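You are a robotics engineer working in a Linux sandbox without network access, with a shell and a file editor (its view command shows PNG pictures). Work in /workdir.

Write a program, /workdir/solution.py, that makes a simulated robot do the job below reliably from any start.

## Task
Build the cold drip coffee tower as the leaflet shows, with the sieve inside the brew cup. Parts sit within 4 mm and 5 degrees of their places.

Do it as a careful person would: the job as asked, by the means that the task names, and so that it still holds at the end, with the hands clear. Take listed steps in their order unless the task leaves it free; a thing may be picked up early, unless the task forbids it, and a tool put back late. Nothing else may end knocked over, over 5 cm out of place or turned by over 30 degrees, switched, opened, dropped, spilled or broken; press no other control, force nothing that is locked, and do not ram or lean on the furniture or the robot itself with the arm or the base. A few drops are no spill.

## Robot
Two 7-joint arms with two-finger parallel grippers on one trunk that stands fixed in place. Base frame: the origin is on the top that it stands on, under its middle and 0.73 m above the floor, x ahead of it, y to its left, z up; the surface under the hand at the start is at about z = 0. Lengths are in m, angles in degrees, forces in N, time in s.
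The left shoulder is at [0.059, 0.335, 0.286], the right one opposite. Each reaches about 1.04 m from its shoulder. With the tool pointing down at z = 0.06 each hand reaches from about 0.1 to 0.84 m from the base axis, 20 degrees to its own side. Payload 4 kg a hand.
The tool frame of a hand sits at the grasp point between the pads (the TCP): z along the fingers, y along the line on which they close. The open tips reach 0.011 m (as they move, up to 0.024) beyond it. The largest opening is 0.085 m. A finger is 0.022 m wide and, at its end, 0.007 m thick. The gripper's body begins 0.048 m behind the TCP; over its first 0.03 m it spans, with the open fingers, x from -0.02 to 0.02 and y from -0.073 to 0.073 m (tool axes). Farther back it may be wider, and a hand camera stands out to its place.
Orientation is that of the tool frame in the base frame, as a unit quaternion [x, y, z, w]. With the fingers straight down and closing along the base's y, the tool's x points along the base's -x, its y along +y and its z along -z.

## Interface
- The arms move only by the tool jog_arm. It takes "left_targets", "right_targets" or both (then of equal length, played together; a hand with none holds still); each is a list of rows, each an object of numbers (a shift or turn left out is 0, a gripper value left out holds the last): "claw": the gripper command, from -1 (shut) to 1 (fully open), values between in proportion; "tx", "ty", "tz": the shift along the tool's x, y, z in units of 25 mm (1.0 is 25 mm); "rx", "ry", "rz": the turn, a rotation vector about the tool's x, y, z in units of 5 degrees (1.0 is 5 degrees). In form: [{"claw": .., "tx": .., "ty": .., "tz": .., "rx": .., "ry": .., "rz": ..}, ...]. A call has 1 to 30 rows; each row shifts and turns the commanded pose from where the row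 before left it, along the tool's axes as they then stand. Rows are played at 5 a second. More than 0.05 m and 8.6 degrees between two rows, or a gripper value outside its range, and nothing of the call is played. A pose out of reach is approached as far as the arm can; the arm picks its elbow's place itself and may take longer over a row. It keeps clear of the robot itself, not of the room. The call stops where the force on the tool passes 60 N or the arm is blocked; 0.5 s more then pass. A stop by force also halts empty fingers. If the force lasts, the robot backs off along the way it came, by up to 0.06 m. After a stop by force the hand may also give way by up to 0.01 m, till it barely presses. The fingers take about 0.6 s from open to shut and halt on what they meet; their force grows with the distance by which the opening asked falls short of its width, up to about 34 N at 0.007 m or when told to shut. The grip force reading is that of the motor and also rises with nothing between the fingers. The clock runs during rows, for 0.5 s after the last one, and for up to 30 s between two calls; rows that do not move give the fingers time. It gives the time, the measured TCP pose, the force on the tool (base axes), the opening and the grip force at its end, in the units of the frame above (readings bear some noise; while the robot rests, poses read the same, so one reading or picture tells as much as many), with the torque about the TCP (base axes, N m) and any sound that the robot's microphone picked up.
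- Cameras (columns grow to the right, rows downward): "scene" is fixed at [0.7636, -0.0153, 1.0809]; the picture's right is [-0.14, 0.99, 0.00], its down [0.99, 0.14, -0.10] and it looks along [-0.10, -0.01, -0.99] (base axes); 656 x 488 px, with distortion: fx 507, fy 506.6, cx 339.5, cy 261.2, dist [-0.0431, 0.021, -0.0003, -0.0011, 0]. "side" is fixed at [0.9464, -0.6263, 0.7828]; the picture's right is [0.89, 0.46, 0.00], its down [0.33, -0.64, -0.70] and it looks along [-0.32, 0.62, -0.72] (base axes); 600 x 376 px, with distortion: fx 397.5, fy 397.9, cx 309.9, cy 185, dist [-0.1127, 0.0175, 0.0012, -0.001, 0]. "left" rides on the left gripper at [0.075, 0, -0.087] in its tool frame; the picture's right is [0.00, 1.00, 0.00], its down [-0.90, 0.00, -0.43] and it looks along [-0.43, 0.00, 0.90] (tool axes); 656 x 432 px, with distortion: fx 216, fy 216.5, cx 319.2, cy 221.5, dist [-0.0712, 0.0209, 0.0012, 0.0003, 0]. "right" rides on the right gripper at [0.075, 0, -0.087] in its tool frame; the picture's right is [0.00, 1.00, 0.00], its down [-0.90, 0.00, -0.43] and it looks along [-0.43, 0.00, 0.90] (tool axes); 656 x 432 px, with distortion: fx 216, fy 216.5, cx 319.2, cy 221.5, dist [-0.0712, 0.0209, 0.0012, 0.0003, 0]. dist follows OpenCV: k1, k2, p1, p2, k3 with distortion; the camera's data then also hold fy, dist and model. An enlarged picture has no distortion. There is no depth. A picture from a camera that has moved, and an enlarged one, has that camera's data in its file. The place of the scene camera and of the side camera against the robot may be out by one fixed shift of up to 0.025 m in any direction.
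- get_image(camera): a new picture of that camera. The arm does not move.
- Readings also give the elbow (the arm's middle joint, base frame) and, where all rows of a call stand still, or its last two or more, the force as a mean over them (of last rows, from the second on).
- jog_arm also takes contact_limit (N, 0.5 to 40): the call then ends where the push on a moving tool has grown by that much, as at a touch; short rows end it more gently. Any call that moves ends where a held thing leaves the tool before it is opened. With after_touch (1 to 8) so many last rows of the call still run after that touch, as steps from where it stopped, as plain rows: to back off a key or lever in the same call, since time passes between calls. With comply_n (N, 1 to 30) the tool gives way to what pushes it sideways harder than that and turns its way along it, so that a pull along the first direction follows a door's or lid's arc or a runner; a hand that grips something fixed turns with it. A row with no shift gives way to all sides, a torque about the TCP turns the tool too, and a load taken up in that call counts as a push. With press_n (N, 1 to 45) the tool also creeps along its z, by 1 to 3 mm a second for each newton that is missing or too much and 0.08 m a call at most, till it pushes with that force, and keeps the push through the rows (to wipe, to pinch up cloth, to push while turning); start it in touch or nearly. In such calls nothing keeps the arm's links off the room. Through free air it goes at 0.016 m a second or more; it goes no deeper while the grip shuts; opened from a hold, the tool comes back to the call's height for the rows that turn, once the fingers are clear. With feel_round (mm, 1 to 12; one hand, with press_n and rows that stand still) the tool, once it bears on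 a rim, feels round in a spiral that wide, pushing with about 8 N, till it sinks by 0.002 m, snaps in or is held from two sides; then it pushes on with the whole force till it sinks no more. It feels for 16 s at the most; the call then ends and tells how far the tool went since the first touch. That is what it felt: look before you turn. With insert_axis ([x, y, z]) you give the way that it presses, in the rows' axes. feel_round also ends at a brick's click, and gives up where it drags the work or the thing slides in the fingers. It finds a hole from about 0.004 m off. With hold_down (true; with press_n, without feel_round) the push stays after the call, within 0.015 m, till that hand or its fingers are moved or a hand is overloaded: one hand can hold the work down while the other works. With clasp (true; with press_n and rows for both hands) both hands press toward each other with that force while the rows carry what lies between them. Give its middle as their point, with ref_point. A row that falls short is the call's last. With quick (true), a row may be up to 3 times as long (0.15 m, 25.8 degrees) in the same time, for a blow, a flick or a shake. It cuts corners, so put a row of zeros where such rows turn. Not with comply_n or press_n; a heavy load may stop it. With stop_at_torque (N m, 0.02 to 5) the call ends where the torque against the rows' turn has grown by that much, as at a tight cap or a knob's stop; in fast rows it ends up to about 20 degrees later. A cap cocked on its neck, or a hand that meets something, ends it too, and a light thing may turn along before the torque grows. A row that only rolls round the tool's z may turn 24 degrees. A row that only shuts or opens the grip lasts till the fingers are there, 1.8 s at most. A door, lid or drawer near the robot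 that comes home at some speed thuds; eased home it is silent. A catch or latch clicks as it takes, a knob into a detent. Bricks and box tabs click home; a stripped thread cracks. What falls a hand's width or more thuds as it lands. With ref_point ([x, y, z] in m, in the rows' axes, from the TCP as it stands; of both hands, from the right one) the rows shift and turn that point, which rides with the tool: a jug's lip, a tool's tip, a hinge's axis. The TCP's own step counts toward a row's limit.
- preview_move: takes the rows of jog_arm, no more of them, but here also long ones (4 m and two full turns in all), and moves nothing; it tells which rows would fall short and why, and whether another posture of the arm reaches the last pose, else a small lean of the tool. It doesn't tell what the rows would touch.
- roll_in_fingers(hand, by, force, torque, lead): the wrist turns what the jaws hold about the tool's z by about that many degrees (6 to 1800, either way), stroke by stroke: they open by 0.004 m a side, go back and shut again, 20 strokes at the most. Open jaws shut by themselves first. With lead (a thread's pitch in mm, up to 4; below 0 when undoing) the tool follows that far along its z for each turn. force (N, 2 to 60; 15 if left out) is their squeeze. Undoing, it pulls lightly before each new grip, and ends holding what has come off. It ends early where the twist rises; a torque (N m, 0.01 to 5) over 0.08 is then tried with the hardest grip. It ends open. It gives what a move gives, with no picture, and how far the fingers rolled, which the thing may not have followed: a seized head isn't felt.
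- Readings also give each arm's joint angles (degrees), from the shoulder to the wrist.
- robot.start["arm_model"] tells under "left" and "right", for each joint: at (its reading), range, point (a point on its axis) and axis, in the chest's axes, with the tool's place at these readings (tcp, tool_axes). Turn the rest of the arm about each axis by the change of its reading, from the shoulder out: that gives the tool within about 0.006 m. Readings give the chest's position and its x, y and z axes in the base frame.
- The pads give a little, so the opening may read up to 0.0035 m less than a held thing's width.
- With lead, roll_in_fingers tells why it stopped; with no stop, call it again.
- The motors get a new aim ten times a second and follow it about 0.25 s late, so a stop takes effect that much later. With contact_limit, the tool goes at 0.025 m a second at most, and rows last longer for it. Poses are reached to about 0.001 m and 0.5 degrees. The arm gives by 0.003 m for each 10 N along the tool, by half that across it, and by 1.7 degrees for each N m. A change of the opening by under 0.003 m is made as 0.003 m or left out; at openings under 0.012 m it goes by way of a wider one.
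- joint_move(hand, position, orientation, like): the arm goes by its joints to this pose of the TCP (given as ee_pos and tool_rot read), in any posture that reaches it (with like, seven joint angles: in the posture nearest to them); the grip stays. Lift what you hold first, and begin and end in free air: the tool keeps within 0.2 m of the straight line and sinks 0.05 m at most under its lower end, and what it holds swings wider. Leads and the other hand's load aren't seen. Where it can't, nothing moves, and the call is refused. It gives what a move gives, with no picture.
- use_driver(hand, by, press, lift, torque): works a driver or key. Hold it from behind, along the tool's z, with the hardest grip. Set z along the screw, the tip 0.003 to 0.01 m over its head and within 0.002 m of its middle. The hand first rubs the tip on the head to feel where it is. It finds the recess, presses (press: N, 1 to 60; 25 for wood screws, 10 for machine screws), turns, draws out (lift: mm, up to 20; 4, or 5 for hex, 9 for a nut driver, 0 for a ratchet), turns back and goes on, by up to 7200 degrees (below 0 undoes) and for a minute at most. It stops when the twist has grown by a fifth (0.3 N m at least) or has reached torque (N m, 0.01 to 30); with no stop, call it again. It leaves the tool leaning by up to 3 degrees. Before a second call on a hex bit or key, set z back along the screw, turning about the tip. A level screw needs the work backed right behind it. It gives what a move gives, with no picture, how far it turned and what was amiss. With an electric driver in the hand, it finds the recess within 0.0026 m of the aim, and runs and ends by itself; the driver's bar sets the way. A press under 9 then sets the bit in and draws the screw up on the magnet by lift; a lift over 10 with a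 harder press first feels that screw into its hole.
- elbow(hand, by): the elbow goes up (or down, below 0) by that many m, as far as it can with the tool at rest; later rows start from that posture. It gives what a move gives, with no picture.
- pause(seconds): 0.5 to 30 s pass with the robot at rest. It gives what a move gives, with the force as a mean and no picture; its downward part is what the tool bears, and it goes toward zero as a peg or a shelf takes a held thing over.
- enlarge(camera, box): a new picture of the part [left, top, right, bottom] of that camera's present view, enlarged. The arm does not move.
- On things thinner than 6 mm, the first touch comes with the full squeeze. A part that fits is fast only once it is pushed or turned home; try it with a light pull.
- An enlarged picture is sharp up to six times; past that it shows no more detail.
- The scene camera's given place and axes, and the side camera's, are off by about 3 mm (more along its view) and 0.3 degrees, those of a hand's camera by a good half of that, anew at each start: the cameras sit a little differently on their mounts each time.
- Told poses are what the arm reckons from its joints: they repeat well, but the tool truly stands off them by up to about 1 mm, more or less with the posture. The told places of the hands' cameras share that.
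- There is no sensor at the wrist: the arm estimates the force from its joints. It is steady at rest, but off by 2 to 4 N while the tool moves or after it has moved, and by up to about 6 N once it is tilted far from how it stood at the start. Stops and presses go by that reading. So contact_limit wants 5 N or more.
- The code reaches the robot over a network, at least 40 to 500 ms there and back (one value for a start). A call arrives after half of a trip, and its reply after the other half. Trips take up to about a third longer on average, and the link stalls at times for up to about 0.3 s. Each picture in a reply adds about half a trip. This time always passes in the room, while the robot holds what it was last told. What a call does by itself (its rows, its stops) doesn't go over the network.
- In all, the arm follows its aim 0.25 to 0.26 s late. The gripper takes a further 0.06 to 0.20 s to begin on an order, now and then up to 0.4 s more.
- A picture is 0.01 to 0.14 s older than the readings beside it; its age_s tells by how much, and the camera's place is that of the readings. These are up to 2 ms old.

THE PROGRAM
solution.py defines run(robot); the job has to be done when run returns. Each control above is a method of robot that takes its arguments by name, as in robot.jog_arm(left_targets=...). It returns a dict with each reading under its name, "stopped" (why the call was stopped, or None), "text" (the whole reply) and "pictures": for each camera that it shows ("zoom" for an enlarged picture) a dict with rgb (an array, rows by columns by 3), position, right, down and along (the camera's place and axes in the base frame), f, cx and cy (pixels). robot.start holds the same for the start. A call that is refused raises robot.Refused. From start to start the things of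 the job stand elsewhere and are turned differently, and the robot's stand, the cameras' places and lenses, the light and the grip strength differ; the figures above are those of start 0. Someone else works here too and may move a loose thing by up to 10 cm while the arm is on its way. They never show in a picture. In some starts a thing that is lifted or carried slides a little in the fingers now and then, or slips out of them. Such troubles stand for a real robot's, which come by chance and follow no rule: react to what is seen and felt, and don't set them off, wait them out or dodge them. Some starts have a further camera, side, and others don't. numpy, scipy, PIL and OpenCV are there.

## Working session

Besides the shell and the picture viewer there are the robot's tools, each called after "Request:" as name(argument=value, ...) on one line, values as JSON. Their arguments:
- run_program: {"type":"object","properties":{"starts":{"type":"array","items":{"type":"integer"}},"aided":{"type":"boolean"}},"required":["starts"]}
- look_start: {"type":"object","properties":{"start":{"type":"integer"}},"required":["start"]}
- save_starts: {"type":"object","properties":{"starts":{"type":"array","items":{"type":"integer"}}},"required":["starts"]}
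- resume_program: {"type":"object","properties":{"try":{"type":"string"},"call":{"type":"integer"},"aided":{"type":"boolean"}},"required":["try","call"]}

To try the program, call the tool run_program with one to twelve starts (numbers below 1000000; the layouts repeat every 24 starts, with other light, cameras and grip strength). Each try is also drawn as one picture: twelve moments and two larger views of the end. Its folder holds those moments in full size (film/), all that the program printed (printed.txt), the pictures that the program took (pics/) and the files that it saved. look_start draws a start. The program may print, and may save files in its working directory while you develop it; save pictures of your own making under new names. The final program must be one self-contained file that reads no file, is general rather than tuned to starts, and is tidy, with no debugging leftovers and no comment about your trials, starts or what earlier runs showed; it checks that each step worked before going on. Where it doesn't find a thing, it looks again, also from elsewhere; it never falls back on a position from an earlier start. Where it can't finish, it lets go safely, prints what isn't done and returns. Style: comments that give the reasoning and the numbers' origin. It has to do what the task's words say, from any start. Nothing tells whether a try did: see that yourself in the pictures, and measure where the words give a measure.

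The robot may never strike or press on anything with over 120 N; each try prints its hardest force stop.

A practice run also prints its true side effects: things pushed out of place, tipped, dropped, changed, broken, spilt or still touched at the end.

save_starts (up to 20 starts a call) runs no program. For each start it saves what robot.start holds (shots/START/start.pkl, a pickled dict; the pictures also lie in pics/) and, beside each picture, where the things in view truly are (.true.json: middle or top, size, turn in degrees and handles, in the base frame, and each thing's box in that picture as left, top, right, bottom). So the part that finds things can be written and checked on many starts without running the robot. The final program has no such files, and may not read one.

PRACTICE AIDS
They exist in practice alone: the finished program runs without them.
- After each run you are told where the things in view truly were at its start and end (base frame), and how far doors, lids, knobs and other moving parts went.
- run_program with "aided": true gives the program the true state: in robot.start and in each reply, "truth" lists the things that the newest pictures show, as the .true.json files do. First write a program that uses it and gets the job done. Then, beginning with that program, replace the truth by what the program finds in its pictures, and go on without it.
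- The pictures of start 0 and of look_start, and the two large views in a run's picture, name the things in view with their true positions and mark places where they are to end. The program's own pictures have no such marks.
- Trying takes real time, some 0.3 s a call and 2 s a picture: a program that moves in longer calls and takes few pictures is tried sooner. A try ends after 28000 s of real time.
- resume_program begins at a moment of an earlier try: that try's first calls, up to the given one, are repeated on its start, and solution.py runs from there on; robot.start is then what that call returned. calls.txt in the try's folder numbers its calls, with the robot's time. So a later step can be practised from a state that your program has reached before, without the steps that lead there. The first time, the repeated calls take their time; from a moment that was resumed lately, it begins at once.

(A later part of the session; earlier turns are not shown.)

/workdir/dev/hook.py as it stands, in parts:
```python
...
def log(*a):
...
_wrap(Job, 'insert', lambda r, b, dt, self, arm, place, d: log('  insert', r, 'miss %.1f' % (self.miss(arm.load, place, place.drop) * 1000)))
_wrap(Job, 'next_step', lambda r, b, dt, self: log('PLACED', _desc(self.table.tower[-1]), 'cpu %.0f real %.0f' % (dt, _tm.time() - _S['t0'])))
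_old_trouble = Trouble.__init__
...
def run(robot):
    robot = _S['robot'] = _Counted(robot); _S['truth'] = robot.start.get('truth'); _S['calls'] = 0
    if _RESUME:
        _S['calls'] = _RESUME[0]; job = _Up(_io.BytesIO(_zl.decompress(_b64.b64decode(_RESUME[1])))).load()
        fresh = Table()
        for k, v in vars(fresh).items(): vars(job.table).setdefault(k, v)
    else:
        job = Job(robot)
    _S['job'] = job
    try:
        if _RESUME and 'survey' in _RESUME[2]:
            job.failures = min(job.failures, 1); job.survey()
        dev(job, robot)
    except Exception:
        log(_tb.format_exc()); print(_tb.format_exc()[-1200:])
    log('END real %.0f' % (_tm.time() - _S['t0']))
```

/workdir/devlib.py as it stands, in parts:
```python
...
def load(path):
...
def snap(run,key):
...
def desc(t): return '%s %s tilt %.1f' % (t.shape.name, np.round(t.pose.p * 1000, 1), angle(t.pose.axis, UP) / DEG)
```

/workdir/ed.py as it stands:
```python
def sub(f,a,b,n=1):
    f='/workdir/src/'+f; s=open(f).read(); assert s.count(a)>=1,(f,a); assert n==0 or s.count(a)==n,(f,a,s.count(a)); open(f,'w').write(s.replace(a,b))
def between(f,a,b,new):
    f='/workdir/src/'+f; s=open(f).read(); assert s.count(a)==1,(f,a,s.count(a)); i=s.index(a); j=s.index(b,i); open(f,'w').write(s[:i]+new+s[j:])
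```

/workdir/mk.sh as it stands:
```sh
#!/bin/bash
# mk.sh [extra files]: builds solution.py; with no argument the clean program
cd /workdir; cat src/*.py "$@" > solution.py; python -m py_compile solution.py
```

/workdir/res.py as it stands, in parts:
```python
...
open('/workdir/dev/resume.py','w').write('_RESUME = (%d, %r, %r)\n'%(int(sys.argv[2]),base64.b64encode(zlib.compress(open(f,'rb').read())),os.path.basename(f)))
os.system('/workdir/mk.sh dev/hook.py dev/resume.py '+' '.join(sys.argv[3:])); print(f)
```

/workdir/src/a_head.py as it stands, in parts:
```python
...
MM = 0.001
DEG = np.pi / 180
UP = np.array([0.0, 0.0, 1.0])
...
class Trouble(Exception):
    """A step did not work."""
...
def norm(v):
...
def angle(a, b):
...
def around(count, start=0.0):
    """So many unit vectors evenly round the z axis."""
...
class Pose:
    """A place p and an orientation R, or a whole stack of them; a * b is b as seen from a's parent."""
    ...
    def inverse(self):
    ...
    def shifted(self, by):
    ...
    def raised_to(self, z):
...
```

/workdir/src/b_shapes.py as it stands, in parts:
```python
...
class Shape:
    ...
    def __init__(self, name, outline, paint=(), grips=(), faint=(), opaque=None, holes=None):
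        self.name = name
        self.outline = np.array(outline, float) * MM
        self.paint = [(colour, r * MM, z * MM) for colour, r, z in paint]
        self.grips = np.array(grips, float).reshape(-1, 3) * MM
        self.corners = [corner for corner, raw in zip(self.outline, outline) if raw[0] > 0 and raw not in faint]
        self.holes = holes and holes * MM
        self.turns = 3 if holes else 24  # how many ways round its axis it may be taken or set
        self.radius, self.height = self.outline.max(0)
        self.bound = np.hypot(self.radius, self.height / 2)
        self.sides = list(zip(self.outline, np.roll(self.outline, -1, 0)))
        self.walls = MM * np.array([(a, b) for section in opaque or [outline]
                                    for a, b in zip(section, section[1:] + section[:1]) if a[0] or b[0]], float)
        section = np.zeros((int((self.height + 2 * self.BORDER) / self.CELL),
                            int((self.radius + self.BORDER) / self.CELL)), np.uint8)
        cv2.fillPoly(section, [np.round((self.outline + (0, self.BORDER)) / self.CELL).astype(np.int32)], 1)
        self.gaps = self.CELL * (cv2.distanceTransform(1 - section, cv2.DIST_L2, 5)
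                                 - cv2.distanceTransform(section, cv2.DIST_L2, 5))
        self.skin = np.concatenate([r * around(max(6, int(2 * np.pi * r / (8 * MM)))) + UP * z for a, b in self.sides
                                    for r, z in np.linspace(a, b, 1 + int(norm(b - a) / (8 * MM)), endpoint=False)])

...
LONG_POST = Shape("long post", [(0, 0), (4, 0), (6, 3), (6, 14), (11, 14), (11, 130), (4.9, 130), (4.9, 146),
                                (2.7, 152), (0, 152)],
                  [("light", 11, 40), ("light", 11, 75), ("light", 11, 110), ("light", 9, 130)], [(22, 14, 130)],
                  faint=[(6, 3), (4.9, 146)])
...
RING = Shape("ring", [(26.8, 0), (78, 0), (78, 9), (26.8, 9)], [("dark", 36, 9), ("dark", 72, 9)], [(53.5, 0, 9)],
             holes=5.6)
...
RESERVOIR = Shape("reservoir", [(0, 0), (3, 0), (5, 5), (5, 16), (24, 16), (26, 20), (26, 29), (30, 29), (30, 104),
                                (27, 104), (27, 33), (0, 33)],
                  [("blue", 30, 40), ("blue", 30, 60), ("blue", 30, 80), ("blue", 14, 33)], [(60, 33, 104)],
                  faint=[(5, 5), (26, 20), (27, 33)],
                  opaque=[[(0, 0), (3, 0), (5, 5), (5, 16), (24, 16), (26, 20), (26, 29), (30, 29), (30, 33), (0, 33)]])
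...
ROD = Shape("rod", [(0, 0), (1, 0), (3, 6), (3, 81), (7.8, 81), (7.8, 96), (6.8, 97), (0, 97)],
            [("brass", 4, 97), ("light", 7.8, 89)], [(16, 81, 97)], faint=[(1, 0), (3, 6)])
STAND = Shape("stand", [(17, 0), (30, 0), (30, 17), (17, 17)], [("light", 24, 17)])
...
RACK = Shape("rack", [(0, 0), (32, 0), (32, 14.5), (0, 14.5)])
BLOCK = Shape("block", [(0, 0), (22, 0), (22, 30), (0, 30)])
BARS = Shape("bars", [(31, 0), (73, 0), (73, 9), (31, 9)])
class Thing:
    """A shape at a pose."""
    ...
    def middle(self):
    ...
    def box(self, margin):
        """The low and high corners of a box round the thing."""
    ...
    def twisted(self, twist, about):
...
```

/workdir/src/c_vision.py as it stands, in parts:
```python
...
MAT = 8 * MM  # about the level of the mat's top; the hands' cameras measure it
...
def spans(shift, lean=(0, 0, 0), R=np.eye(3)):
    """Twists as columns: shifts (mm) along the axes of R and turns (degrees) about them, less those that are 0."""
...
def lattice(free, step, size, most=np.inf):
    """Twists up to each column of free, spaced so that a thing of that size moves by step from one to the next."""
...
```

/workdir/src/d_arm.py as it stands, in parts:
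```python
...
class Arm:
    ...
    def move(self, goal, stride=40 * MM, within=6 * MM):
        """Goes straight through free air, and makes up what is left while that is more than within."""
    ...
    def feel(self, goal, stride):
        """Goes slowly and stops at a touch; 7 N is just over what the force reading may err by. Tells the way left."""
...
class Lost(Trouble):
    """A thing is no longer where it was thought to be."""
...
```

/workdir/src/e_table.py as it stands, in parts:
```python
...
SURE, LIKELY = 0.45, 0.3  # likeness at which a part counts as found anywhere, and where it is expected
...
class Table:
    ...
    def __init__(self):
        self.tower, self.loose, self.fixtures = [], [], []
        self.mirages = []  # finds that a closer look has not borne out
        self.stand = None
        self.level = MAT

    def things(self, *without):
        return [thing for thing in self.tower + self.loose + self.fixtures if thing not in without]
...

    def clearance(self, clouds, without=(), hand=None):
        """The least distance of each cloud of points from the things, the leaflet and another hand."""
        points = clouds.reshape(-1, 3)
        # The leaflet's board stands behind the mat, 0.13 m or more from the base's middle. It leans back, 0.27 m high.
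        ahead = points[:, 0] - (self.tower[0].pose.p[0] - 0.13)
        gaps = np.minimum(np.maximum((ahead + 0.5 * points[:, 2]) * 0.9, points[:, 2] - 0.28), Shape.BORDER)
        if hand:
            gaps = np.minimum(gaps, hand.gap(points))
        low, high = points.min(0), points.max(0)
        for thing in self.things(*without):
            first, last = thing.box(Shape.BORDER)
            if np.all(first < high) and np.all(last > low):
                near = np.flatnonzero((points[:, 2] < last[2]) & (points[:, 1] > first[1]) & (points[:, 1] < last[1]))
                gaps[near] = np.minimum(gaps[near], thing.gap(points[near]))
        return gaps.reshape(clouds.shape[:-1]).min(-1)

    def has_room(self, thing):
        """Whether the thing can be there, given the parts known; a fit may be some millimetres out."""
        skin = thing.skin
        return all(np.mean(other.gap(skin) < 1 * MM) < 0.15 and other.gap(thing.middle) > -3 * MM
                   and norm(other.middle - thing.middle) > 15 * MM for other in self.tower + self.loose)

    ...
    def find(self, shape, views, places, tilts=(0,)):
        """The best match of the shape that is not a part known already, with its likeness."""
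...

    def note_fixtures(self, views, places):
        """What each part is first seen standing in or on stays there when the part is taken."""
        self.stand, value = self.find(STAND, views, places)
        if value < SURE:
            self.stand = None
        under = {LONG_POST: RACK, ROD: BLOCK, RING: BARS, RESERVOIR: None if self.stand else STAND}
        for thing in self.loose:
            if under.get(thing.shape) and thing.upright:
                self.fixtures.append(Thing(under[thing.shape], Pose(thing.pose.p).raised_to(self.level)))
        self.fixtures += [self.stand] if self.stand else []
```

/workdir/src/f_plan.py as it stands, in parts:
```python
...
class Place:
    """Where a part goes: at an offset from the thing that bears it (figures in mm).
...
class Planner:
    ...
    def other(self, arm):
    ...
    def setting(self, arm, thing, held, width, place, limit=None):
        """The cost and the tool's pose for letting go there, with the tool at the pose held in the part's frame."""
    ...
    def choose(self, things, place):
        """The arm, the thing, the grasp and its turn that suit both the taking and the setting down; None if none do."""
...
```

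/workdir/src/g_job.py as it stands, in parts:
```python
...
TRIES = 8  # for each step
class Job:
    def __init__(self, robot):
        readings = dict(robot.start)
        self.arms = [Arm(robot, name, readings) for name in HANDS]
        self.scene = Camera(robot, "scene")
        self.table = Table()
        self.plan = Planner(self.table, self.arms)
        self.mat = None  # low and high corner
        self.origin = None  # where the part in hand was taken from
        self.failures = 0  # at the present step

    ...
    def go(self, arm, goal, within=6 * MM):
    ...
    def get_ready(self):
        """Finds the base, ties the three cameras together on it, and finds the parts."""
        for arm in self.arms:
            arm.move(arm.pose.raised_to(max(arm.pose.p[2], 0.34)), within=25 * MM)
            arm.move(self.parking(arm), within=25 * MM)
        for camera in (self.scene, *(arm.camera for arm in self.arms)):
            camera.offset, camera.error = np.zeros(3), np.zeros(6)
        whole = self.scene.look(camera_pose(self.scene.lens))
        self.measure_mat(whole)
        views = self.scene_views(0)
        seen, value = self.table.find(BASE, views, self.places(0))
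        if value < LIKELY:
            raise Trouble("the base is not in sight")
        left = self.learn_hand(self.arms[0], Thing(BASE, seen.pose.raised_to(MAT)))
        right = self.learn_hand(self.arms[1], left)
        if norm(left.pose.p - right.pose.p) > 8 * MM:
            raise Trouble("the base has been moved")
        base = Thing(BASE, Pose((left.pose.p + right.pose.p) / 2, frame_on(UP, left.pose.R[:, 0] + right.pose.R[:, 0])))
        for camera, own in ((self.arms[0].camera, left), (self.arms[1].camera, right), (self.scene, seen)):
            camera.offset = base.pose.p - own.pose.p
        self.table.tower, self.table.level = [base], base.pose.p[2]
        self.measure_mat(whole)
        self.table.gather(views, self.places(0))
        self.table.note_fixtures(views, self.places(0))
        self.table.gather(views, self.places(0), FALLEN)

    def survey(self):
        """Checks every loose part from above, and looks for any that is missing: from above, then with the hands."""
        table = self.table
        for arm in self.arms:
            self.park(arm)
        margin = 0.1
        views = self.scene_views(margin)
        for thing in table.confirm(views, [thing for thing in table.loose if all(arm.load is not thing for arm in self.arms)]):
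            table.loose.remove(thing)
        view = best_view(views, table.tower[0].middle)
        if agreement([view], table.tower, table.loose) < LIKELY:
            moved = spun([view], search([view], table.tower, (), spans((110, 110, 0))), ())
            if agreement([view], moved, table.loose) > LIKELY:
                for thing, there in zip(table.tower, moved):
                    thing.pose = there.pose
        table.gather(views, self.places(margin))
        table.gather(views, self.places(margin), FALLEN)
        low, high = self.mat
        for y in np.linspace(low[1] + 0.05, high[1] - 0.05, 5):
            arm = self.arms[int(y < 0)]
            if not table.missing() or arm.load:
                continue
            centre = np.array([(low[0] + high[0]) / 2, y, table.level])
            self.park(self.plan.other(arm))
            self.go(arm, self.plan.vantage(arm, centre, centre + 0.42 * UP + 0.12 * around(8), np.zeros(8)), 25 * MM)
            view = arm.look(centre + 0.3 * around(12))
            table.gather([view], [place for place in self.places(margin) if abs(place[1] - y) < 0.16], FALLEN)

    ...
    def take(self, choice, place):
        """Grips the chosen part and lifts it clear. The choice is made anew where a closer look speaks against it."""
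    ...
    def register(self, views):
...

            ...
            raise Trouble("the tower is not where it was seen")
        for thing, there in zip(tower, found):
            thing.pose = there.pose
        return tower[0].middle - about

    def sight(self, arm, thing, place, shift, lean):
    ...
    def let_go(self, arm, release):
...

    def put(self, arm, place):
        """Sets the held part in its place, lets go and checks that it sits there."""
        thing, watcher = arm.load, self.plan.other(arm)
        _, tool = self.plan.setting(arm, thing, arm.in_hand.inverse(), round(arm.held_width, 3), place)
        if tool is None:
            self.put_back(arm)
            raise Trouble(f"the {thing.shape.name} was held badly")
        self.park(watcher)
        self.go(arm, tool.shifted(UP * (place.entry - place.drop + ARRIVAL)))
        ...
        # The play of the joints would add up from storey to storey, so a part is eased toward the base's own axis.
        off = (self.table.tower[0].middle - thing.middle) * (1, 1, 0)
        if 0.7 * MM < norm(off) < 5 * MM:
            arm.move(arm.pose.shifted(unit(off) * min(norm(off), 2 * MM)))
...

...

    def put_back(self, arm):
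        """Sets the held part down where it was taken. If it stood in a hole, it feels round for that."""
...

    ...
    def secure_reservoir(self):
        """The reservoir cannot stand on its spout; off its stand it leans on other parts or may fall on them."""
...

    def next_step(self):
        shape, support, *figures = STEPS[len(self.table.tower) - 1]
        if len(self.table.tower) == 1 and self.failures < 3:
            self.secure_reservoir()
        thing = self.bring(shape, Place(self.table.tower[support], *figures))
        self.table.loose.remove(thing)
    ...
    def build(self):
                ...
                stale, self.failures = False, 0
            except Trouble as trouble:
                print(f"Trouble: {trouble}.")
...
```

View /workdir/runs/016_start6/film.png

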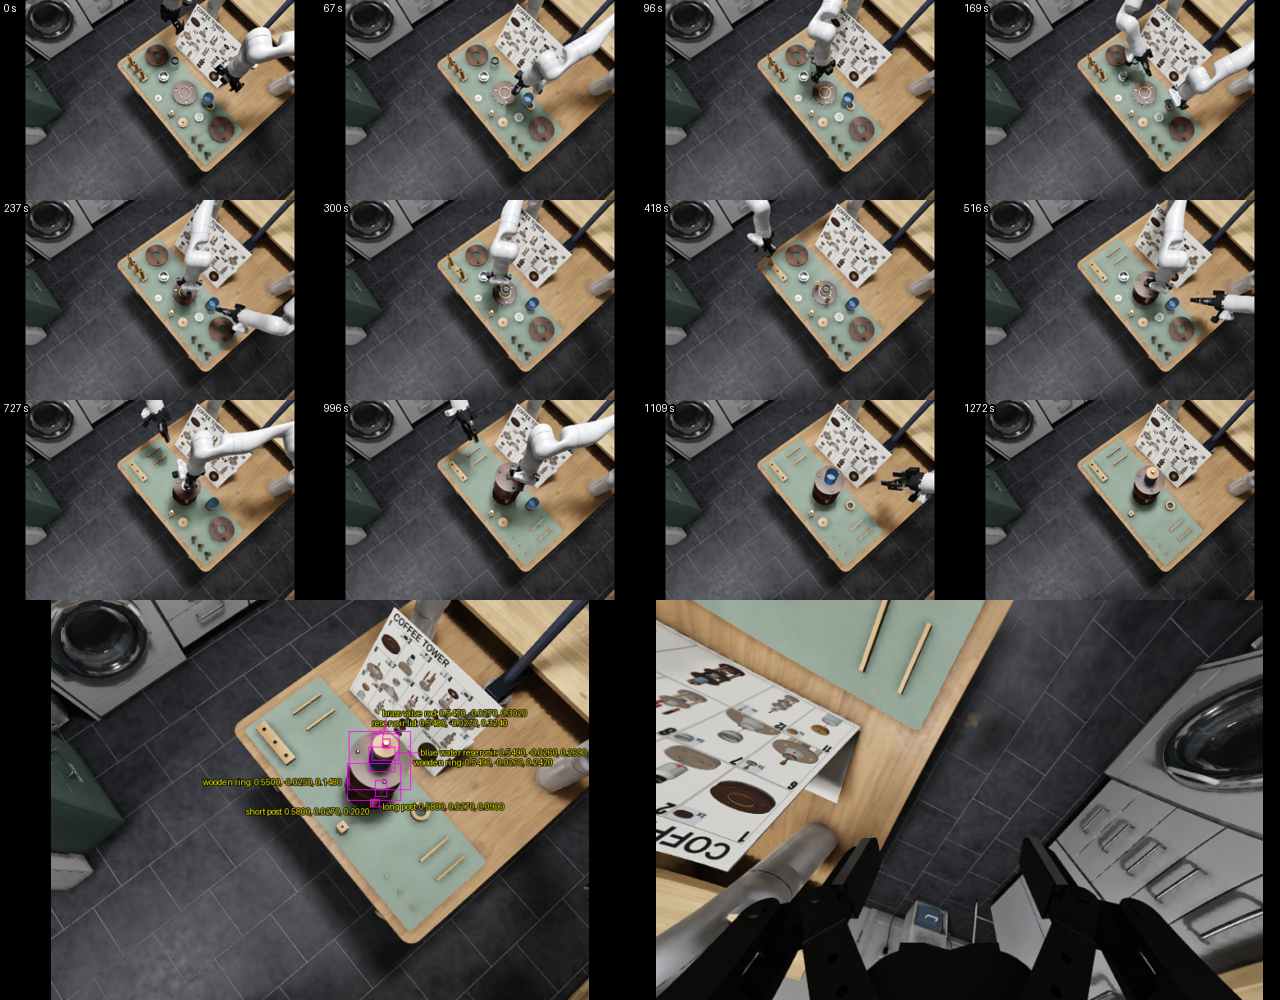

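```bash
cd /workdir; cat > e1.py <<'E'
from ed import *
# --- shapes
sub('b_shapes.py','''        self.bound = np.hypot(self.radius, self.height / 2)
''','''        self.bound = np.hypot(self.radius, self.height / 2)
        self.stands = max(r for r, z in self.outline if z == 0) > 0.08 * self.height  # safely, on the bare mat
''')
# --- table
sub('e_table.py','''        self.stand = None
        self.level = MAT
''','''        self.stand = None
        self.level = MAT
        self.foot = None  # the middle of the base itself, which the play of the upper storeys does not move
''')
sub('e_table.py','''    def clearance(self, clouds''','''    def move_tower(self, found, slid):
        """Takes over the poses found for the tower's parts. Unless it has slid, they only tell how its top stands."""
        for thing, there in zip(self.tower, found):
            thing.pose = there.pose
        if slid:
            self.foot = self.tower[0].middle

    def clearance(self, clouds''')
between('e_table.py','    def note_fixtures','\n\n\n' if False else '        self.fixtures += [self.stand] if self.stand else []\n','''    def note_fixtures(self, views, places):
        """What each part is first seen standing in or on stays there when the part is taken."""
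        under = {LONG_POST: RACK, ROD: BLOCK, RING: BARS, RESERVOIR: STAND}
        self.fixtures = [Thing(under[thing.shape], Pose(thing.pose.p).raised_to(self.level))
                         for thing in self.loose if thing.shape in under and thing.upright]
        # The reservoir may be off its stand. The rack and the block are of the same light wood, and are not the stand.
        self.mirages = [Thing(STAND, fixture.pose.shifted(way)) for fixture in self.fixtures if fixture.shape is not STAND
                        for way in lattice(spans((30, 30, 0)), 15 * MM, 0)[:, :3]]
        stand, value = self.find(STAND, views, places)
        self.stand, self.mirages = stand if value > SURE else None, []
''')
# --- job
sub('g_job.py','''        self.table.tower, self.table.level = [base], base.pose.p[2]
''','''        self.table.tower, self.table.level, self.table.foot = [base], base.pose.p[2], base.middle
''')
sub('g_job.py','''                for thing, there in zip(table.tower, moved):
                    thing.pose = there.pose
''','''                table.move_tower(moved, True)
''')
sub('g_job.py','''        for thing, there in zip(tower, found):
            thing.pose = there.pose
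        return tower[0].middle - about
''','''        moved = found[0].middle - about
        self.table.move_tower(found, norm(moved) > 3.5 * MM or all(thing.shape is not RING for thing in tower))
        return moved
''')
sub('g_job.py','''        off = (self.table.tower[0].middle - thing.middle) * (1, 1, 0)
        if 0.7 * MM < norm(off) < 5 * MM:''','''        off = (self.table.foot - thing.middle) * (1, 1, 0)
        if 0.6 * MM < norm(off) < 6 * MM:''')
between('g_job.py','    def put_back(self, arm):','    def next_step','''    def set_down(self, arm, tool):
        """Lowers the held part till it is borne, at about that pose of the tool. If that is in a hole, it feels round."""
        self.go(arm, tool.shifted(UP * 45 * MM))
        for dither in (np.zeros(3), *(3 * MM * around(6)), np.zeros(3)):
            arm.move(arm.pose.raised_to(tool.p[2] + 45 * MM), 8 * MM)
            arm.move(tool.shifted(dither + UP * 40 * MM), within=1 * MM)
            if arm.feel(tool.shifted(dither), 4 * MM) < 6 * MM:
                break
        self.let_go(arm, 4 * MM)

    def put_back(self, arm):
        self.set_down(arm, self.origin * arm.in_hand.inverse())

    # ---- the steps

    def holder(self):
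        return next((arm for arm in self.arms if arm.load), None)

    def free_spot(self, thing, axis):
        """The roomiest place on the mat near the thing, within easy reach, for it to rest with its axis that way."""
        low, high = self.mat
        resting = Thing(thing.shape, thing.shape.resting(thing.middle, axis, self.table.level))
        shifts = lattice(spans((200, 200, 0)), 20 * MM, 0)[:, :3]
        first, last = resting.box(10 * MM)
        shifts = shifts[np.all((first + shifts > low)[:, :2] & (last + shifts < high)[:, :2], 1)]
        room = self.table.clearance(shifts[:, None] + resting.skin, [thing])
        beyond = np.maximum(thing.middle[0] + shifts[:, 0] - 0.62, 0)
        best = np.argmax(np.minimum(room, 30 * MM) - 0.05 * norm(shifts) - 0.1 * beyond)
        return Place(resting.twisted(np.r_[shifts[best], 0, 0, 0], resting.middle), (0, 0, 0), 0) if room[best] > 4 * MM else None

    def lay_ready(self, thing, place):
        """Sets the thing on the mat so that it can be taken to the place: standing, or with its top toward the robot."""
        pose = thing.pose
        for axis in [UP] * int(thing.shape.stands) + list(around(8)[[4, 3, 5, 2, 6]]):
            spot = self.free_spot(thing, axis)
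            if spot is None:
                continue
            thing.pose = spot.pose
            onward = self.plan.choose([thing], place)
            thing.pose = pose
            choice = onward and self.plan.choose([thing], spot)
            if choice:
                arm = self.take(choice, spot)
                return self.set_down(arm, self.goal(arm, spot))

    def bring(self, shape, place):
        """Brings a part of that shape to the place, in two moves if no one grasp suits both ends."""
        arm = self.holder()
        if arm and (arm.load.shape is not shape or self.failures % 3 == 0):
            self.put_back(arm)
        if not self.holder():
            things = [thing for thing in self.table.loose if thing.shape is shape]
            if not things:
                self.table.mirages.clear()
                raise Trouble(f"no {shape.name} is found")
            choice = self.plan.choose(things, place)
            if not choice:
                self.lay_ready(things[0], place)
                choice = self.plan.choose(things, place)
            if not choice:
                self.table.mirages.append(things[0])
                raise Lost(things[0], "cannot be taken as it seems to lie")
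            arm = self.take(choice, place)
        thing = arm.load
        self.put(arm, place)
        return thing

    def pick_up_reservoir(self):
        """A reservoir that has toppled off its stand leans on other parts or may roll into them, so it is seen to first."""
        table = self.table
        for thing in table.loose:
            if thing.shape is RESERVOIR and (not thing.upright or self.holder() and self.holder().load is thing):
                if table.stand:
                    self.bring(RESERVOIR, Place(table.stand, (0, 0, 1), 16))
                elif not self.failures:
                    self.lay_ready(thing, Place(table.tower[0], (0, 0, 210), 29))
                return self.survey()

''')
sub('g_job.py','''        if len(self.table.tower) == 1 and self.failures < 3:
            self.secure_reservoir()
''','''        if len(self.table.tower) == 1 and self.failures < TRIES - 3:
            self.pick_up_reservoir()
''')
sub('g_job.py','''    def put(self, arm, place):
        """Sets the held part in its place, lets go and checks that it sits there."""
        thing, watcher = arm.load, self.plan.other(arm)
        _, tool = self.plan.setting(arm, thing, arm.in_hand.inverse(), round(arm.held_width, 3), place)
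        if tool is None:
            self.put_back(arm)
            raise Trouble(f"the {thing.shape.name} was held badly")
''','''    def goal(self, arm, place):
        """The tool's pose for letting go at the place. A part that cannot get there as it is held is put back."""
        thing = arm.load
        _, tool = self.plan.setting(arm, thing, arm.in_hand.inverse(), round(arm.held_width, 3), place)
        if tool is None:
            self.put_back(arm)
            raise Trouble(f"the {thing.shape.name} was held badly")
        return tool

    def put(self, arm, place):
        """Sets the held part in its place, lets go and checks that it sits there."""
        thing, watcher = arm.load, self.plan.other(arm)
        tool = self.goal(arm, place)
''')
sub('g_job.py','''        readings = dict(robot.start)
''','''        readings = dict(robot.start)
        self.setbacks = (Trouble, robot.Refused)
''')
sub('g_job.py','except Trouble as trouble:','except self.setbacks as trouble:',2)
E
python e1.py; sed -n '/def note_fixtures/,$p' src/e_table.py
cat > t16.py <<'E'
from devlib import *
j=snap('016_start11','ready'); T=j.table; P=j.plan
r=[t for t in T.loose if t.shape is RESERVOIR][0]; print(desc(r), r.pose.axis, T.stand and desc(T.stand))
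place=Place(T.stand,(0,0,1),16)
t=time.time(); print(P.choose([r],place),time.time()-t)
pose=r.pose
for axis in around(8)[[4,3,5,2,6]]:
    t=time.time()
    spot=j.free_spot(r,axis)
    if not spot: print(axis,None); continue
    r.pose=spot.pose; o=P.choose([r],place); m=r.middle; r.pose=pose
    c=P.choose([r],spot)
    f=lambda c:c and (c[0].name,round(angle(c[2].pose.axis,-UP)/DEG),round(c[2].cost,1))
    print(axis,m,f(o),f(c),round(time.time()-t))
E
python t16.py
```

```text
    def note_fixtures(self, views, places):
        """What each part is first seen standing in or on stays there when the part is taken."""
        under = {LONG_POST: RACK, ROD: BLOCK, RING: BARS, RESERVOIR: STAND}
        self.fixtures = [Thing(under[thing.shape], Pose(thing.pose.p).raised_to(self.level))
                         for thing in self.loose if thing.shape in under and thing.upright]
        # The reservoir may be off its stand. The rack and the block are of the same light wood, and are not the stand.
        self.mirages = [Thing(STAND, fixture.pose.shifted(way)) for fixture in self.fixtures if fixture.shape is not STAND
                        for way in lattice(spans((30, 30, 0)), 15 * MM, 0)[:, :3]]
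        stand, value = self.find(STAND, views, places)
        self.stand, self.mirages = stand if value > SURE else None, []
        self.fixtures += [self.stand] if self.stand else []


reservoir [532.8 204.3  44.8] tilt 91.7 [ 0.8962 -0.4427 -0.0296] stand [480.1 241.2  11.6] tilt 0.0
None 4.3670055866241455
[-1.  0.  0.] [ 0.6794 -0.0187  0.0378] ('right', 60, np.float64(5.3)) ('left', 75, np.float64(7.5)) 4
[-0.7071  0.7071  0.    ] None
[-0.7071 -0.7071  0.    ] [0.6594 0.0013 0.0378] ('right', 60, np.float64(5.1)) ('left', 75, np.float64(7.5)) 3
[0. 1. 0.] [ 0.6794 -0.0187  0.0378] ('left', 45, np.float64(4.1)) ('left', 75, np.float64(7.5)) 3
[-0. -1.  0.] [0.6794 0.0013 0.0378] ('right', 60, np.float64(5.1)) ('left', 90, np.float64(7.6)) 3
```

```bash
cd /workdir; cat > e1.py <<'E'
from ed import *
s=open('src/e_table.py').read(); i=s.index('    def note_fixtures')
s=s[:i]+'''    def note_fixtures(self, views, places):
        """What each part is first seen standing in or on stays there when the part is taken."""
        def under(shapes):
            return [Thing(shapes[thing.shape], Pose(thing.pose.p).raised_to(self.level))
                    for thing in self.loose if thing.shape in shapes and thing.upright]

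        self.fixtures = under({LONG_POST: RACK, ROD: BLOCK, RING: BARS})
        # The stand shows only where the reservoir is off it.
        stand, value = self.find(STAND, views, places)
        self.stand = stand if value > SURE else None
        self.fixtures += [self.stand] if self.stand else under({RESERVOIR: STAND})


'''
open('src/e_table.py','w').write(s)
sub('e_table.py','''        """Whether the thing can be there, given the parts known; a fit may be some millimetres out."""
        skin = thing.skin
''','''        """Whether the thing can be there, given what is known; a fit may be some millimetres out."""
        skin = thing.skin
        others = self.things() if thing.shape is STAND else self.tower + self.loose  # a part may stand in a fixture
''')
sub('e_table.py','''and norm(other.middle - thing.middle) > 15 * MM for other in self.tower + self.loose)''','''and norm(other.middle - thing.middle) > 15 * MM for other in others)''')
sub('g_job.py','''        for thing in table.loose:
            if thing.shape is RESERVOIR and (not thing.upright or self.holder() and self.holder().load is thing):
''','''        for thing in table.loose:
            if thing.shape is RESERVOIR and (not thing.upright or any(arm.load is thing for arm in self.arms)):
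''')
s=open('dev/hook.py').read()
s=s.replace("log('END real %.0f' % (_tm.time() - _S['t0']))","import resource; log('END real %.0f rss %d MB' % (_tm.time() - _S['t0'], resource.getrusage(0).ru_maxrss / 1024))")
s=s.replace("'cpu %.0f real %.0f' % (dt, _tm.time() - _S['t0'])","'off', (self.table.tower[-1].middle - self.table.foot)[:2] * 1000, 'cpu %.0f real %.0f' % (dt, _tm.time() - _S['t0'])")
open('dev/hook.py','w').write(s)
E
python e1.py; ./mk.sh dev/hook.py
```

```text
(no output)
```

Request:
run_program(starts=[0,11,9,10,14], aided=true)

```text
start 0: the program ran to its end; ended at 1114 s after 689 calls; force stops 0; side effects: none; picture: runs/017_start0/film.png
truly, at the start (base frame, m): long post middle [0.695, -0.275, 0.085], turned 90.0 degrees; short post middle [0.695, 0.225, 0.058], turned 90.0 degrees; long post middle [0.695, -0.335, 0.085], turned 90.0 degrees; short post middle [0.695, 0.285, 0.058], turned 90.0 degrees; long post middle [0.695, -0.395, 0.085], turned 90.0 degrees; short post middle [0.695, 0.345, 0.058], turned 90.0 degrees; wooden ring middle [0.525, -0.345, 0.023], turned 90.0 degrees; wooden ring middle [0.525, 0.295, 0.023], turned 90.0 degrees; small carafe middle [0.498, -0.217, 0.049], turned 110.0 degrees; steel brew cup middle [0.59, -0.19, 0.038], turned 90.0 degrees; coffee sieve middle [0.675, -0.218, 0.03], turned -175.0 degrees; white drip dish middle [0.616, 0.116, 0.019], turned -119.0 degrees; blue water reservoir middle [0.567, 0.088, 0.041], turned 167.0 degrees; reservoir lid middle [0.719, 0.133, 0.018], turned -106.0 degrees; brass valve rod middle [0.704, 0.026, 0.057], turned 90.0 degrees; tower base middle [0.55, -0.025, 0.021], turned 90.0 degrees
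truly, at the end (base frame, m): long post middle [0.489, -0.026, 0.09], turned 135.0 degrees; short post middle [0.58, 0.026, 0.202], turned 89.0 degrees; long post middle [0.58, -0.077, 0.09], turned 90.0 degrees; short post middle [0.489, -0.026, 0.202], turned 59.0 degrees; long post middle [0.58, 0.027, 0.09], turned 120.0 degrees; short post middle [0.58, -0.078, 0.202], turned 76.0 degrees; wooden ring middle [0.55, -0.026, 0.148], turned 90.0 degrees; wooden ring middle [0.549, -0.026, 0.242], turned 90.0 degrees; small carafe middle [0.549, -0.026, 0.069], turned 124.0 degrees; steel brew cup middle [0.549, -0.026, 0.15], turned 111.0 degrees; coffee sieve middle [0.549, -0.027, 0.146], turned -161.0 degrees; white drip dish middle [0.549, -0.026, 0.184], turned -136.0 degrees; blue water reservoir middle [0.549, -0.026, 0.269], turned -71.0 degrees; reservoir lid middle [0.549, -0.026, 0.324], turned -91.0 degrees; brass valve rod middle [0.549, -0.026, 0.302], turned 120.0 degrees
Trouble: the reservoir slipped out of the fingers.
Trouble: the lid slipped out of the fingers.
The tower is built.

start 11: the program ran to its end; ended at 1263 s after 682 calls; force stops 0; side effects: none; picture: runs/017_start11/film.png
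truly, at the start (base frame, m): long post middle [0.695, -0.175, 0.085], turned 90.0 degrees; short post middle [0.695, 0.325, 0.058], turned 90.0 degrees; long post middle [0.695, -0.235, 0.085], turned 90.0 degrees; short post middle [0.695, 0.385, 0.058], turned 90.0 degrees; long post middle [0.695, -0.295, 0.085], turned 90.0 degrees; short post middle [0.695, 0.445, 0.058], turned 90.0 degrees; wooden ring middle [0.525, -0.245, 0.023], turned 90.0 degrees; wooden ring middle [0.525, 0.395, 0.023], turned 90.0 degrees; small carafe middle [0.484, -0.116, 0.049], turned -99.0 degrees; steel brew cup middle [0.617, -0.114, 0.038], turned 4.0 degrees; coffee sieve middle [0.712, -0.127, 0.03], turned -95.0 degrees; white drip dish middle [0.624, 0.231, 0.019], turned -168.0 degrees; blue water reservoir middle [0.578, 0.182, 0.037], turned -116.0 degrees; reservoir lid middle [0.71, 0.261, 0.018], turned 0.0 degrees; brass valve rod middle [0.704, 0.126, 0.057], turned 90.0 degrees; tower base middle [0.55, 0.075, 0.021], turned 90.0 degrees
truly, at the end (base frame, m): long post middle [0.579, 0.022, 0.09], turned 90.0 degrees; short post middle [0.58, 0.126, 0.202], turned 105.0 degrees; long post middle [0.489, 0.074, 0.09], turned 120.0 degrees; short post middle [0.489, 0.074, 0.202], turned 60.0 degrees; long post middle [0.58, 0.125, 0.09], turned 104.0 degrees; short post middle [0.58, 0.022, 0.202], turned 15.0 degrees; wooden ring middle [0.55, 0.074, 0.242], turned -150.0 degrees; wooden ring middle [0.55, 0.074, 0.148], turned -30.0 degrees; small carafe middle [0.549, 0.073, 0.069], turned -84.0 degrees; steel brew cup middle [0.55, 0.075, 0.15], turned 18.0 degrees; coffee sieve middle [0.549, 0.076, 0.146], turned -64.0 degrees; white drip dish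 middle [0.55, 0.075, 0.184], turned 178.0 degrees; blue water reservoir middle [0.549, 0.074, 0.269], turned 40.0 degrees; reservoir lid middle [0.549, 0.074, 0.324], turned -30.0 degrees; brass valve rod middle [0.55, 0.075, 0.302], turned 134.0 degrees
The tower is built.

start 9: the program ran to its end; ended at 969 s after 590 calls; force stops 0; side effects: none; picture: runs/017_start9/film.png
truly, at the start (base frame, m): long post middle [0.695, -0.275, 0.085], turned 90.0 degrees; short post middle [0.695, 0.225, 0.058], turned 90.0 degrees; long post middle [0.695, -0.335, 0.085], turned 90.0 degrees; short post middle [0.695, 0.285, 0.058], turned 90.0 degrees; long post middle [0.695, -0.395, 0.085], turned 90.0 degrees; short post middle [0.695, 0.345, 0.058], turned 90.0 degrees; wooden ring middle [0.525, -0.345, 0.023], turned 90.0 degrees; wooden ring middle [0.525, 0.295, 0.023], turned 90.0 degrees; small carafe middle [0.493, -0.178, 0.049], turned 178.0 degrees; steel brew cup middle [0.59, -0.19, 0.038], turned 90.0 degrees; coffee sieve middle [0.692, -0.199, 0.03], turned 132.0 degrees; white drip dish middle [0.623, 0.147, 0.019], turned 175.0 degrees; blue water reservoir middle [0.546, 0.122, 0.06], turned 7.0 degrees; reservoir lid middle [0.702, -0.057, 0.018], turned -141.0 degrees; brass valve rod middle [0.704, 0.026, 0.057], turned 90.0 degrees; coffee tower leaflet middle [0.268, -0.199, 0.133], turned 97.0 degrees
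truly, at the end (base frame, m): long post middle [0.49, -0.025, 0.09], turned 120.0 degrees; short post middle [0.58, 0.026, 0.202], turned 74.0 degrees; long post middle [0.579, -0.077, 0.09], turned 91.0 degrees; short post middle [0.579, -0.077, 0.202], turned 104.0 degrees; long post middle [0.58, 0.027, 0.09], turned 135.0 degrees; short post middle [0.49, -0.025, 0.202], turned 44.0 degrees; wooden ring middle [0.55, -0.025, 0.148], turned 90.0 degrees; wooden ring middle [0.55, -0.025, 0.242], turned -30.0 degrees; small carafe middle [0.55, -0.026, 0.069], turned -167.0 degrees; steel brew cup middle [0.55, -0.025, 0.15], turned 106.0 degrees; coffee sieve middle [0.55, -0.024, 0.146], turned 165.0 degrees; white drip dish middle [0.55, -0.024, 0.184], turned 146.0 degrees; blue water reservoir middle [0.55, -0.025, 0.269], turned 52.0 degrees; reservoir lid middle [0.55, -0.024, 0.324], turned -171.0 degrees; brass valve rod middle [0.55, -0.024, 0.302], turned 120.0 degrees; coffee tower leaflet middle [0.268, -0.199, 0.133], turned 97.0 degrees
The tower is built.

start 10: the program ran to its end; ended at 1179 s after 648 calls; force stops 0; side effects: none; picture: runs/017_start10/film.png
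truly, at the start (base frame, m): long post middle [0.695, -0.275, 0.085], turned 90.0 degrees; short post middle [0.695, 0.225, 0.058], turned 90.0 degrees; long post middle [0.695, -0.335, 0.085], turned 90.0 degrees; short post middle [0.695, 0.285, 0.058], turned 90.0 degrees; long post middle [0.695, -0.395, 0.085], turned 90.0 degrees; short post middle [0.695, 0.345, 0.058], turned 90.0 degrees; wooden ring middle [0.525, -0.345, 0.023], turned 90.0 degrees; wooden ring middle [0.525, 0.295, 0.023], turned 90.0 degrees; small carafe middle [0.48, -0.19, 0.049], turned 90.0 degrees; steel brew cup middle [0.574, -0.165, 0.038], turned -128.0 degrees; coffee sieve middle [0.733, -0.073, 0.03], turned 124.0 degrees; white drip dish middle [0.563, 0.11, 0.019], turned -146.0 degrees; blue water reservoir middle [0.48, 0.14, 0.061], turned 90.0 degrees; reservoir lid middle [0.677, 0.155, 0.018], turned 104.0 degrees; brass valve rod middle [0.704, 0.026, 0.057], turned 90.0 degrees; coffee tower leaflet middle [0.257, -0.199, 0.133], turned 84.0 degrees
truly, at the end (base frame, m): long post middle [0.58, -0.077, 0.09], turned 90.0 degrees; short post middle [0.58, -0.077, 0.202], turned 27.0 degrees; long post middle [0.58, 0.027, 0.09], turned 99.0 degrees; short post middle [0.49, -0.026, 0.202], turned -82.0 degrees; long post middle [0.49, -0.025, 0.09], turned 135.0 degrees; short post middle [0.58, 0.026, 0.202], turned 69.0 degrees; wooden ring middle [0.549, -0.025, 0.148], turned 90.0 degrees; wooden ring middle [0.549, -0.026, 0.242], turned 90.0 degrees; small carafe middle [0.551, -0.025, 0.069], turned 119.0 degrees; steel brew cup middle [0.549, -0.026, 0.15], turned -19.0 degrees; coffee sieve middle [0.549, -0.025, 0.146], turned 152.0 degrees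; white drip dish middle [0.55, -0.026, 0.184], turned -102.0 degrees; blue water reservoir middle [0.549, -0.025, 0.269], turned 61.0 degrees; reservoir lid middle [0.549, -0.026, 0.324], turned 120.0 degrees; brass valve rod middle [0.549, -0.026, 0.302], turned 121.0 degrees; coffee tower leaflet middle [0.257, -0.199, 0.133], turned 84.0 degrees
Trouble: the cup slipped out of the fingers.
Trouble: the short post slipped out of the fingers.
Trouble: the short post cannot be taken as it seems to lie.
The tower is built.

start 14: the program ran to its end; ended at 1159 s after 595 calls; force stops 0; side effects: none; picture: runs/017_start14/film.png
truly, at the start (base frame, m): long post middle [0.695, -0.175, 0.085], turned 90.0 degrees; short post middle [0.695, 0.325, 0.058], turned 90.0 degrees; long post middle [0.695, -0.235, 0.085], turned 90.0 degrees; short post middle [0.695, 0.385, 0.058], turned 90.0 degrees; long post middle [0.695, -0.295, 0.085], turned 90.0 degrees; short post middle [0.695, 0.445, 0.058], turned 90.0 degrees; wooden ring middle [0.525, -0.245, 0.023], turned 90.0 degrees; wooden ring middle [0.525, 0.395, 0.023], turned 90.0 degrees; small carafe middle [0.463, -0.112, 0.049], turned 143.0 degrees; steel brew cup middle [0.61, -0.091, 0.038], turned 8.0 degrees; coffee sieve middle [0.719, 0.013, 0.03], turned -130.0 degrees; white drip dish middle [0.613, 0.266, 0.019], turned 90.0 degrees; blue water reservoir middle [0.48, 0.24, 0.061], turned 90.0 degrees; reservoir lid middle [0.713, 0.19, 0.018], turned 44.0 degrees; brass valve rod middle [0.704, 0.126, 0.057], turned 90.0 degrees; coffee tower leaflet middle [0.211, -0.066, 0.133], turned 88.0 degrees
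truly, at the end (base frame, m): long post middle [0.49, 0.075, 0.09], turned 121.0 degrees; short post middle [0.579, 0.023, 0.202], turned 26.0 degrees; long post middle [0.58, 0.127, 0.09], turned 104.0 degrees; short post middle [0.58, 0.128, 0.202], turned 105.0 degrees; long post middle [0.58, 0.023, 0.09], turned 105.0 degrees; short post middle [0.49, 0.075, 0.202], turned 60.0 degrees; wooden ring middle [0.549, 0.075, 0.242], turned 90.0 degrees; wooden ring middle [0.55, 0.076, 0.148], turned -30.0 degrees; small carafe middle [0.55, 0.075, 0.069], turned 145.0 degrees; steel brew cup middle [0.549, 0.075, 0.15], turned 23.0 degrees; coffee sieve middle [0.549, 0.075, 0.146], turned 123.0 degrees; white drip dish middle [0.549, 0.075, 0.184], turned 75.0 degrees; blue water reservoir middle [0.549, 0.076, 0.269], turned 120.0 degrees; reservoir lid middle [0.549, 0.076, 0.324], turned 75.0 degrees; brass valve rod middle [0.549, 0.076, 0.302], turned 135.0 degrees
The tower is built.
```

```bash
cd /workdir; python sm.py 017; awk '/short post slipped/{f=1} f{print; n++} n>60{exit}' runs/017_start10/log.txt | cut -c1-210
```

```text
== 017_start0 15 placed ['1113.9 END real 1385 rss 448 MB'] insertFalse 1
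     120.3 TROUBLE the reservoir slipped out of the fingers | after ready
     508.5   insert False miss 28.3 | after ring 
     977.1 TROUBLE the lid slipped out of the fingers | after reservoir 
== 017_start9 15 placed [' 968.5 END real 1229 rss 447 MB'] insertFalse 0
== 017_start10 15 placed ['1179.2 END real 1452 rss 446 MB'] insertFalse 0
     424.9 TROUBLE the cup slipped out of the fingers | after ring 
     717.2 TROUBLE the short post slipped out of the fingers | after short post
     776.9 TROUBLE the short post cannot be taken as it seems to lie | after short post
== 017_start11 15 placed ['1262.4 END real 1436 rss 447 MB'] insertFalse 0
== 017_start14 15 placed ['1158.8 END real 1378 rss 447 MB'] insertFalse 0
 717.2 TROUBLE the short post slipped out of the fingers
 717.2 SNAP s0406_survey.pkl
 717.2       TRUTH short post [646. 227.  19.] tilt 90
 720.7   confirm - [('ring', 0.87), ('reservoir', 0.7), ('lid', 0.84), ('short post', 0.77), ('rod', 0.72)]  []
 720.7 gather d061 1.0s missing []
 720.7     short post [ 343.8 -185.6    7.8] tilt 0.0 0.51
 720.7 CHOOSE ('left', 'short post [695.6 348.3   8.1] tilt 0.0', 'tilt 8', array([ 1.29,  0.  , 79.15]), 'slack', 0.008, 'cost 0.69') 0.1s
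 725.6   grip left 38.0 -> 37.9 0.0
 730.9   locate d062 short post [695.4 345.1   9. ] tilt 0.2 moved [-0.1  -3.22  0.9 ] 0.2deg agr [0.75 0.86] shifts [0. 0. 0.] [0. 0. 0.] 0.4s
 730.9   confirm - [('ring', 0.29)]  []
 736.4   locate d063 short post [695.5 345.3   8.7] tilt 0.2 moved [ 0.11  0.16 -0.36] 0.0deg agr [0.92] shifts [0. 0. 0.] 0.1s
 740.0   feel left left 1.4 F [-0.8  0.   0.6] j [  8  51  20  71 -19  53  14] 
 744.7   grip left 0.0 -> 22.1 20.9
 756.0   grip right 85.0 -> 85.2 0.0
 756.0   locate d064 short post [580.2  26.8 198.2] tilt 0.7 moved [ 0.34 -0.12  0.34] 0.5deg agr [0.7  0.68] shifts [-0.03 -0.09  0.09] [-0.1  -0.11  0.59] 0.4s
 762.9   locate d065 short post [581.4  25.8 172.7] tilt 0.8 moved [ 0.1 -0.1 -0.3] 0.6deg agr [0.79 0.65] shifts [-0.11 -0.19 -0.09] [-0.22  0.14  0.68] 0.4s
 768.7   feel left left 0.7 F [-0.7  0.5  0.5] j [ 41  38  20  68 -12  68  -8] 
 768.7   locate d066 short post [580.7  25.9 153.2] tilt 0.1 moved [-0.22 -0.08 -0.41] 0.2deg agr [0.74 0.65] shifts [-0.35 -0.37 -0.  ] [0.1  0.05 0.77] 0.3s
 768.7   insert True miss 0.5
 772.0   grip left 30.1 -> 30.7 0.1
 776.9   locate d067 short post [580.2  25.8 153.4] tilt 0.2 moved [ 0.38 -0.69  0.22] 0.2deg agr [0.9  0.66] shifts [0.11 0.   0.12] [-0.36 -0.17  0.75] 0.5s
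 776.9 PLACED short post [580.4  25.7 153.2] tilt 0.0 off [30.81 51.52] cpu 8 real 911
 776.9 SNAP s0446_step10.pkl
 776.9 CHOOSE None 3.9s
 776.9 CHOOSE ('right', 'short post [ 463.8 -185.6    8.2] tilt 0.0', 'tilt 0', array([ 0.  ,  0.  , 79.24]), 'slack', 0.008, 'cost 0.25') 0.0s
 776.9 CHOOSE None 4.1s
 776.9 CHOOSE None 2.5s
 776.9 CHOOSE ('right', 'short post [ 518.8 -220.6   19.2] tilt 90.0', 'tilt 90', array([-16.24,   0.  ,  76.  ]), 'slack', 0.008, 'cost 7.64') 1.6s
 776.9 CHOOSE None 4.2s
 776.9 CHOOSE ('right', 'short post [ 518.8 -150.6   19.2] tilt 90.0', 'tilt 90', array([-16.24,   0.  ,  76.  ]), 'slack', 0.008, 'cost 7.64') 2.0s
 776.9 CHOOSE None 4.7s
 776.9 CHOOSE ('left', 'short post [ 463.8 -235.1   19.2] tilt 90.0', 'tilt 90', array([-16.24,   0.  ,  68.5 ]), 'slack', 0.008, 'cost 7.76') 2.4s
 776.9 CHOOSE None 4.5s
 776.9 CHOOSE ('right', 'short post [ 463.8 -136.1   19.2] tilt 90.0', 'tilt 90', array([-16.24,   0.  ,  76.  ]), 'slack', 0.008, 'cost 7.64') 2.0s
 776.9 CHOOSE None 4.6s
 776.9 CHOOSE None 4.7s
 776.9 TROUBLE the short post cannot be taken as it seems to lie
 776.9 SNAP s0446_survey.pkl
 814.8   confirm - [('ring', 0.86), ('reservoir', 0.68), ('lid', 0.85), ('rod', 0.68)]  []
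 814.8 gather d068 1.0s missing ['short post']
 814.8 gather d069 10.4s missing []
 814.8     short post [661.  275.   29.9] tilt 95.1 0.80
 814.8 CHOOSE ('left', 'short post [661.  275.   29.9] tilt 95.1', 'tilt 75', array([-15.92,   0.  ,  57.39]), 'slack', 0.008, 'cost 7.06') 2.0s
 831.7   grip left 38.0 -> 38.9 0.1
 838.4   locate d070 short post [660.2 274.8  19. ] tilt 89.6 moved [-1.16 -0.34 -6.13] 5.5deg agr [0.73 0.74] shifts [0. 0. 0.] [0. 0. 0.] 0.5s
 838.4   locate d071 short post [660.3 274.7  19.1] tilt 89.8 moved [-0.12  0.02 -0.08] 0.3deg agr [0.76 0.74] shifts [0. 0. 0.] [0. 0. 0.] 0.5s
 838.4   confirm - [('ring', 0.37), ('lid', 0.45)]  []
 846.1   locate d072 short post [660.3 275.2  20. ] tilt 89.8 moved [0.03 0.47 0.89] 0.0deg agr [0.79] shifts [0. 0. 0.] 0.1s
 849.6   feel left left 1.4 F [0.  0.6 2. ] j [ 38  60  41  74 -25  55 -74] 
 851.9   grip left 0.0 -> 22.1 21.3
 865.4   grip right 85.0 -> 85.2 0.2
 865.4   locate d073 short post [489.3 -24.5 195.3] tilt 1.1 moved [-1.84  2.03  0.53] 1.2deg agr [0.85 0.66] shifts [-0.65  0.17  0.63] [0.19 0.19 0.47] 0.5s
 872.0   locate d074 short post [490.7 -26.7 174. ] tilt 1.8 moved [ 0.31 -2.51  1.88] 1.5deg agr [0.77 0.78] shifts [-0.68  0.26  0.45] [0.17 0.07 0.35] 0.5s
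 875.5   locate d075 short post [489.9 -26.6 172. ] tilt 0.1 moved [-0.58 -0.25 -0.  ] 0.2deg agr [0.8  0.78] shifts [-0.76  0.45  0.39] [ 0.17 -0.1   0.36] 0.5s
 883.8   feel left left 1.3 F [ 0.2 -1.1  0.7] j [  15   43    9  126 -111   76  -13] 
 883.8   locate d076 short post [489.6 -27.3 153.7] tilt 0.0 moved [-0.74  0.19 -0.59] 0.3deg agr [0.79 0.76] shifts [-0.82  0.36  0.31] [0.08 0.04 0.23] 0.4s
 883.8   insert True miss 0.8
 887.1   grip left 30.1 -> 30.4 0.1
 892.0   locate d077 short post [489.5 -25.5 152.5] tilt 0.3 moved [-0.65  1.86 -0.74] 0.3deg agr [0.91 0.77] shifts [-1.2   1.07  0.56] [ 0.16 -0.13  0.26] 0.5s
 892.0 PLACED short post [489.3 -25.3 153.2] tilt 0.0 off [-60.32   0.47] cpu 13 real 1087
 892.0 SNAP s0492_step11.pkl
```

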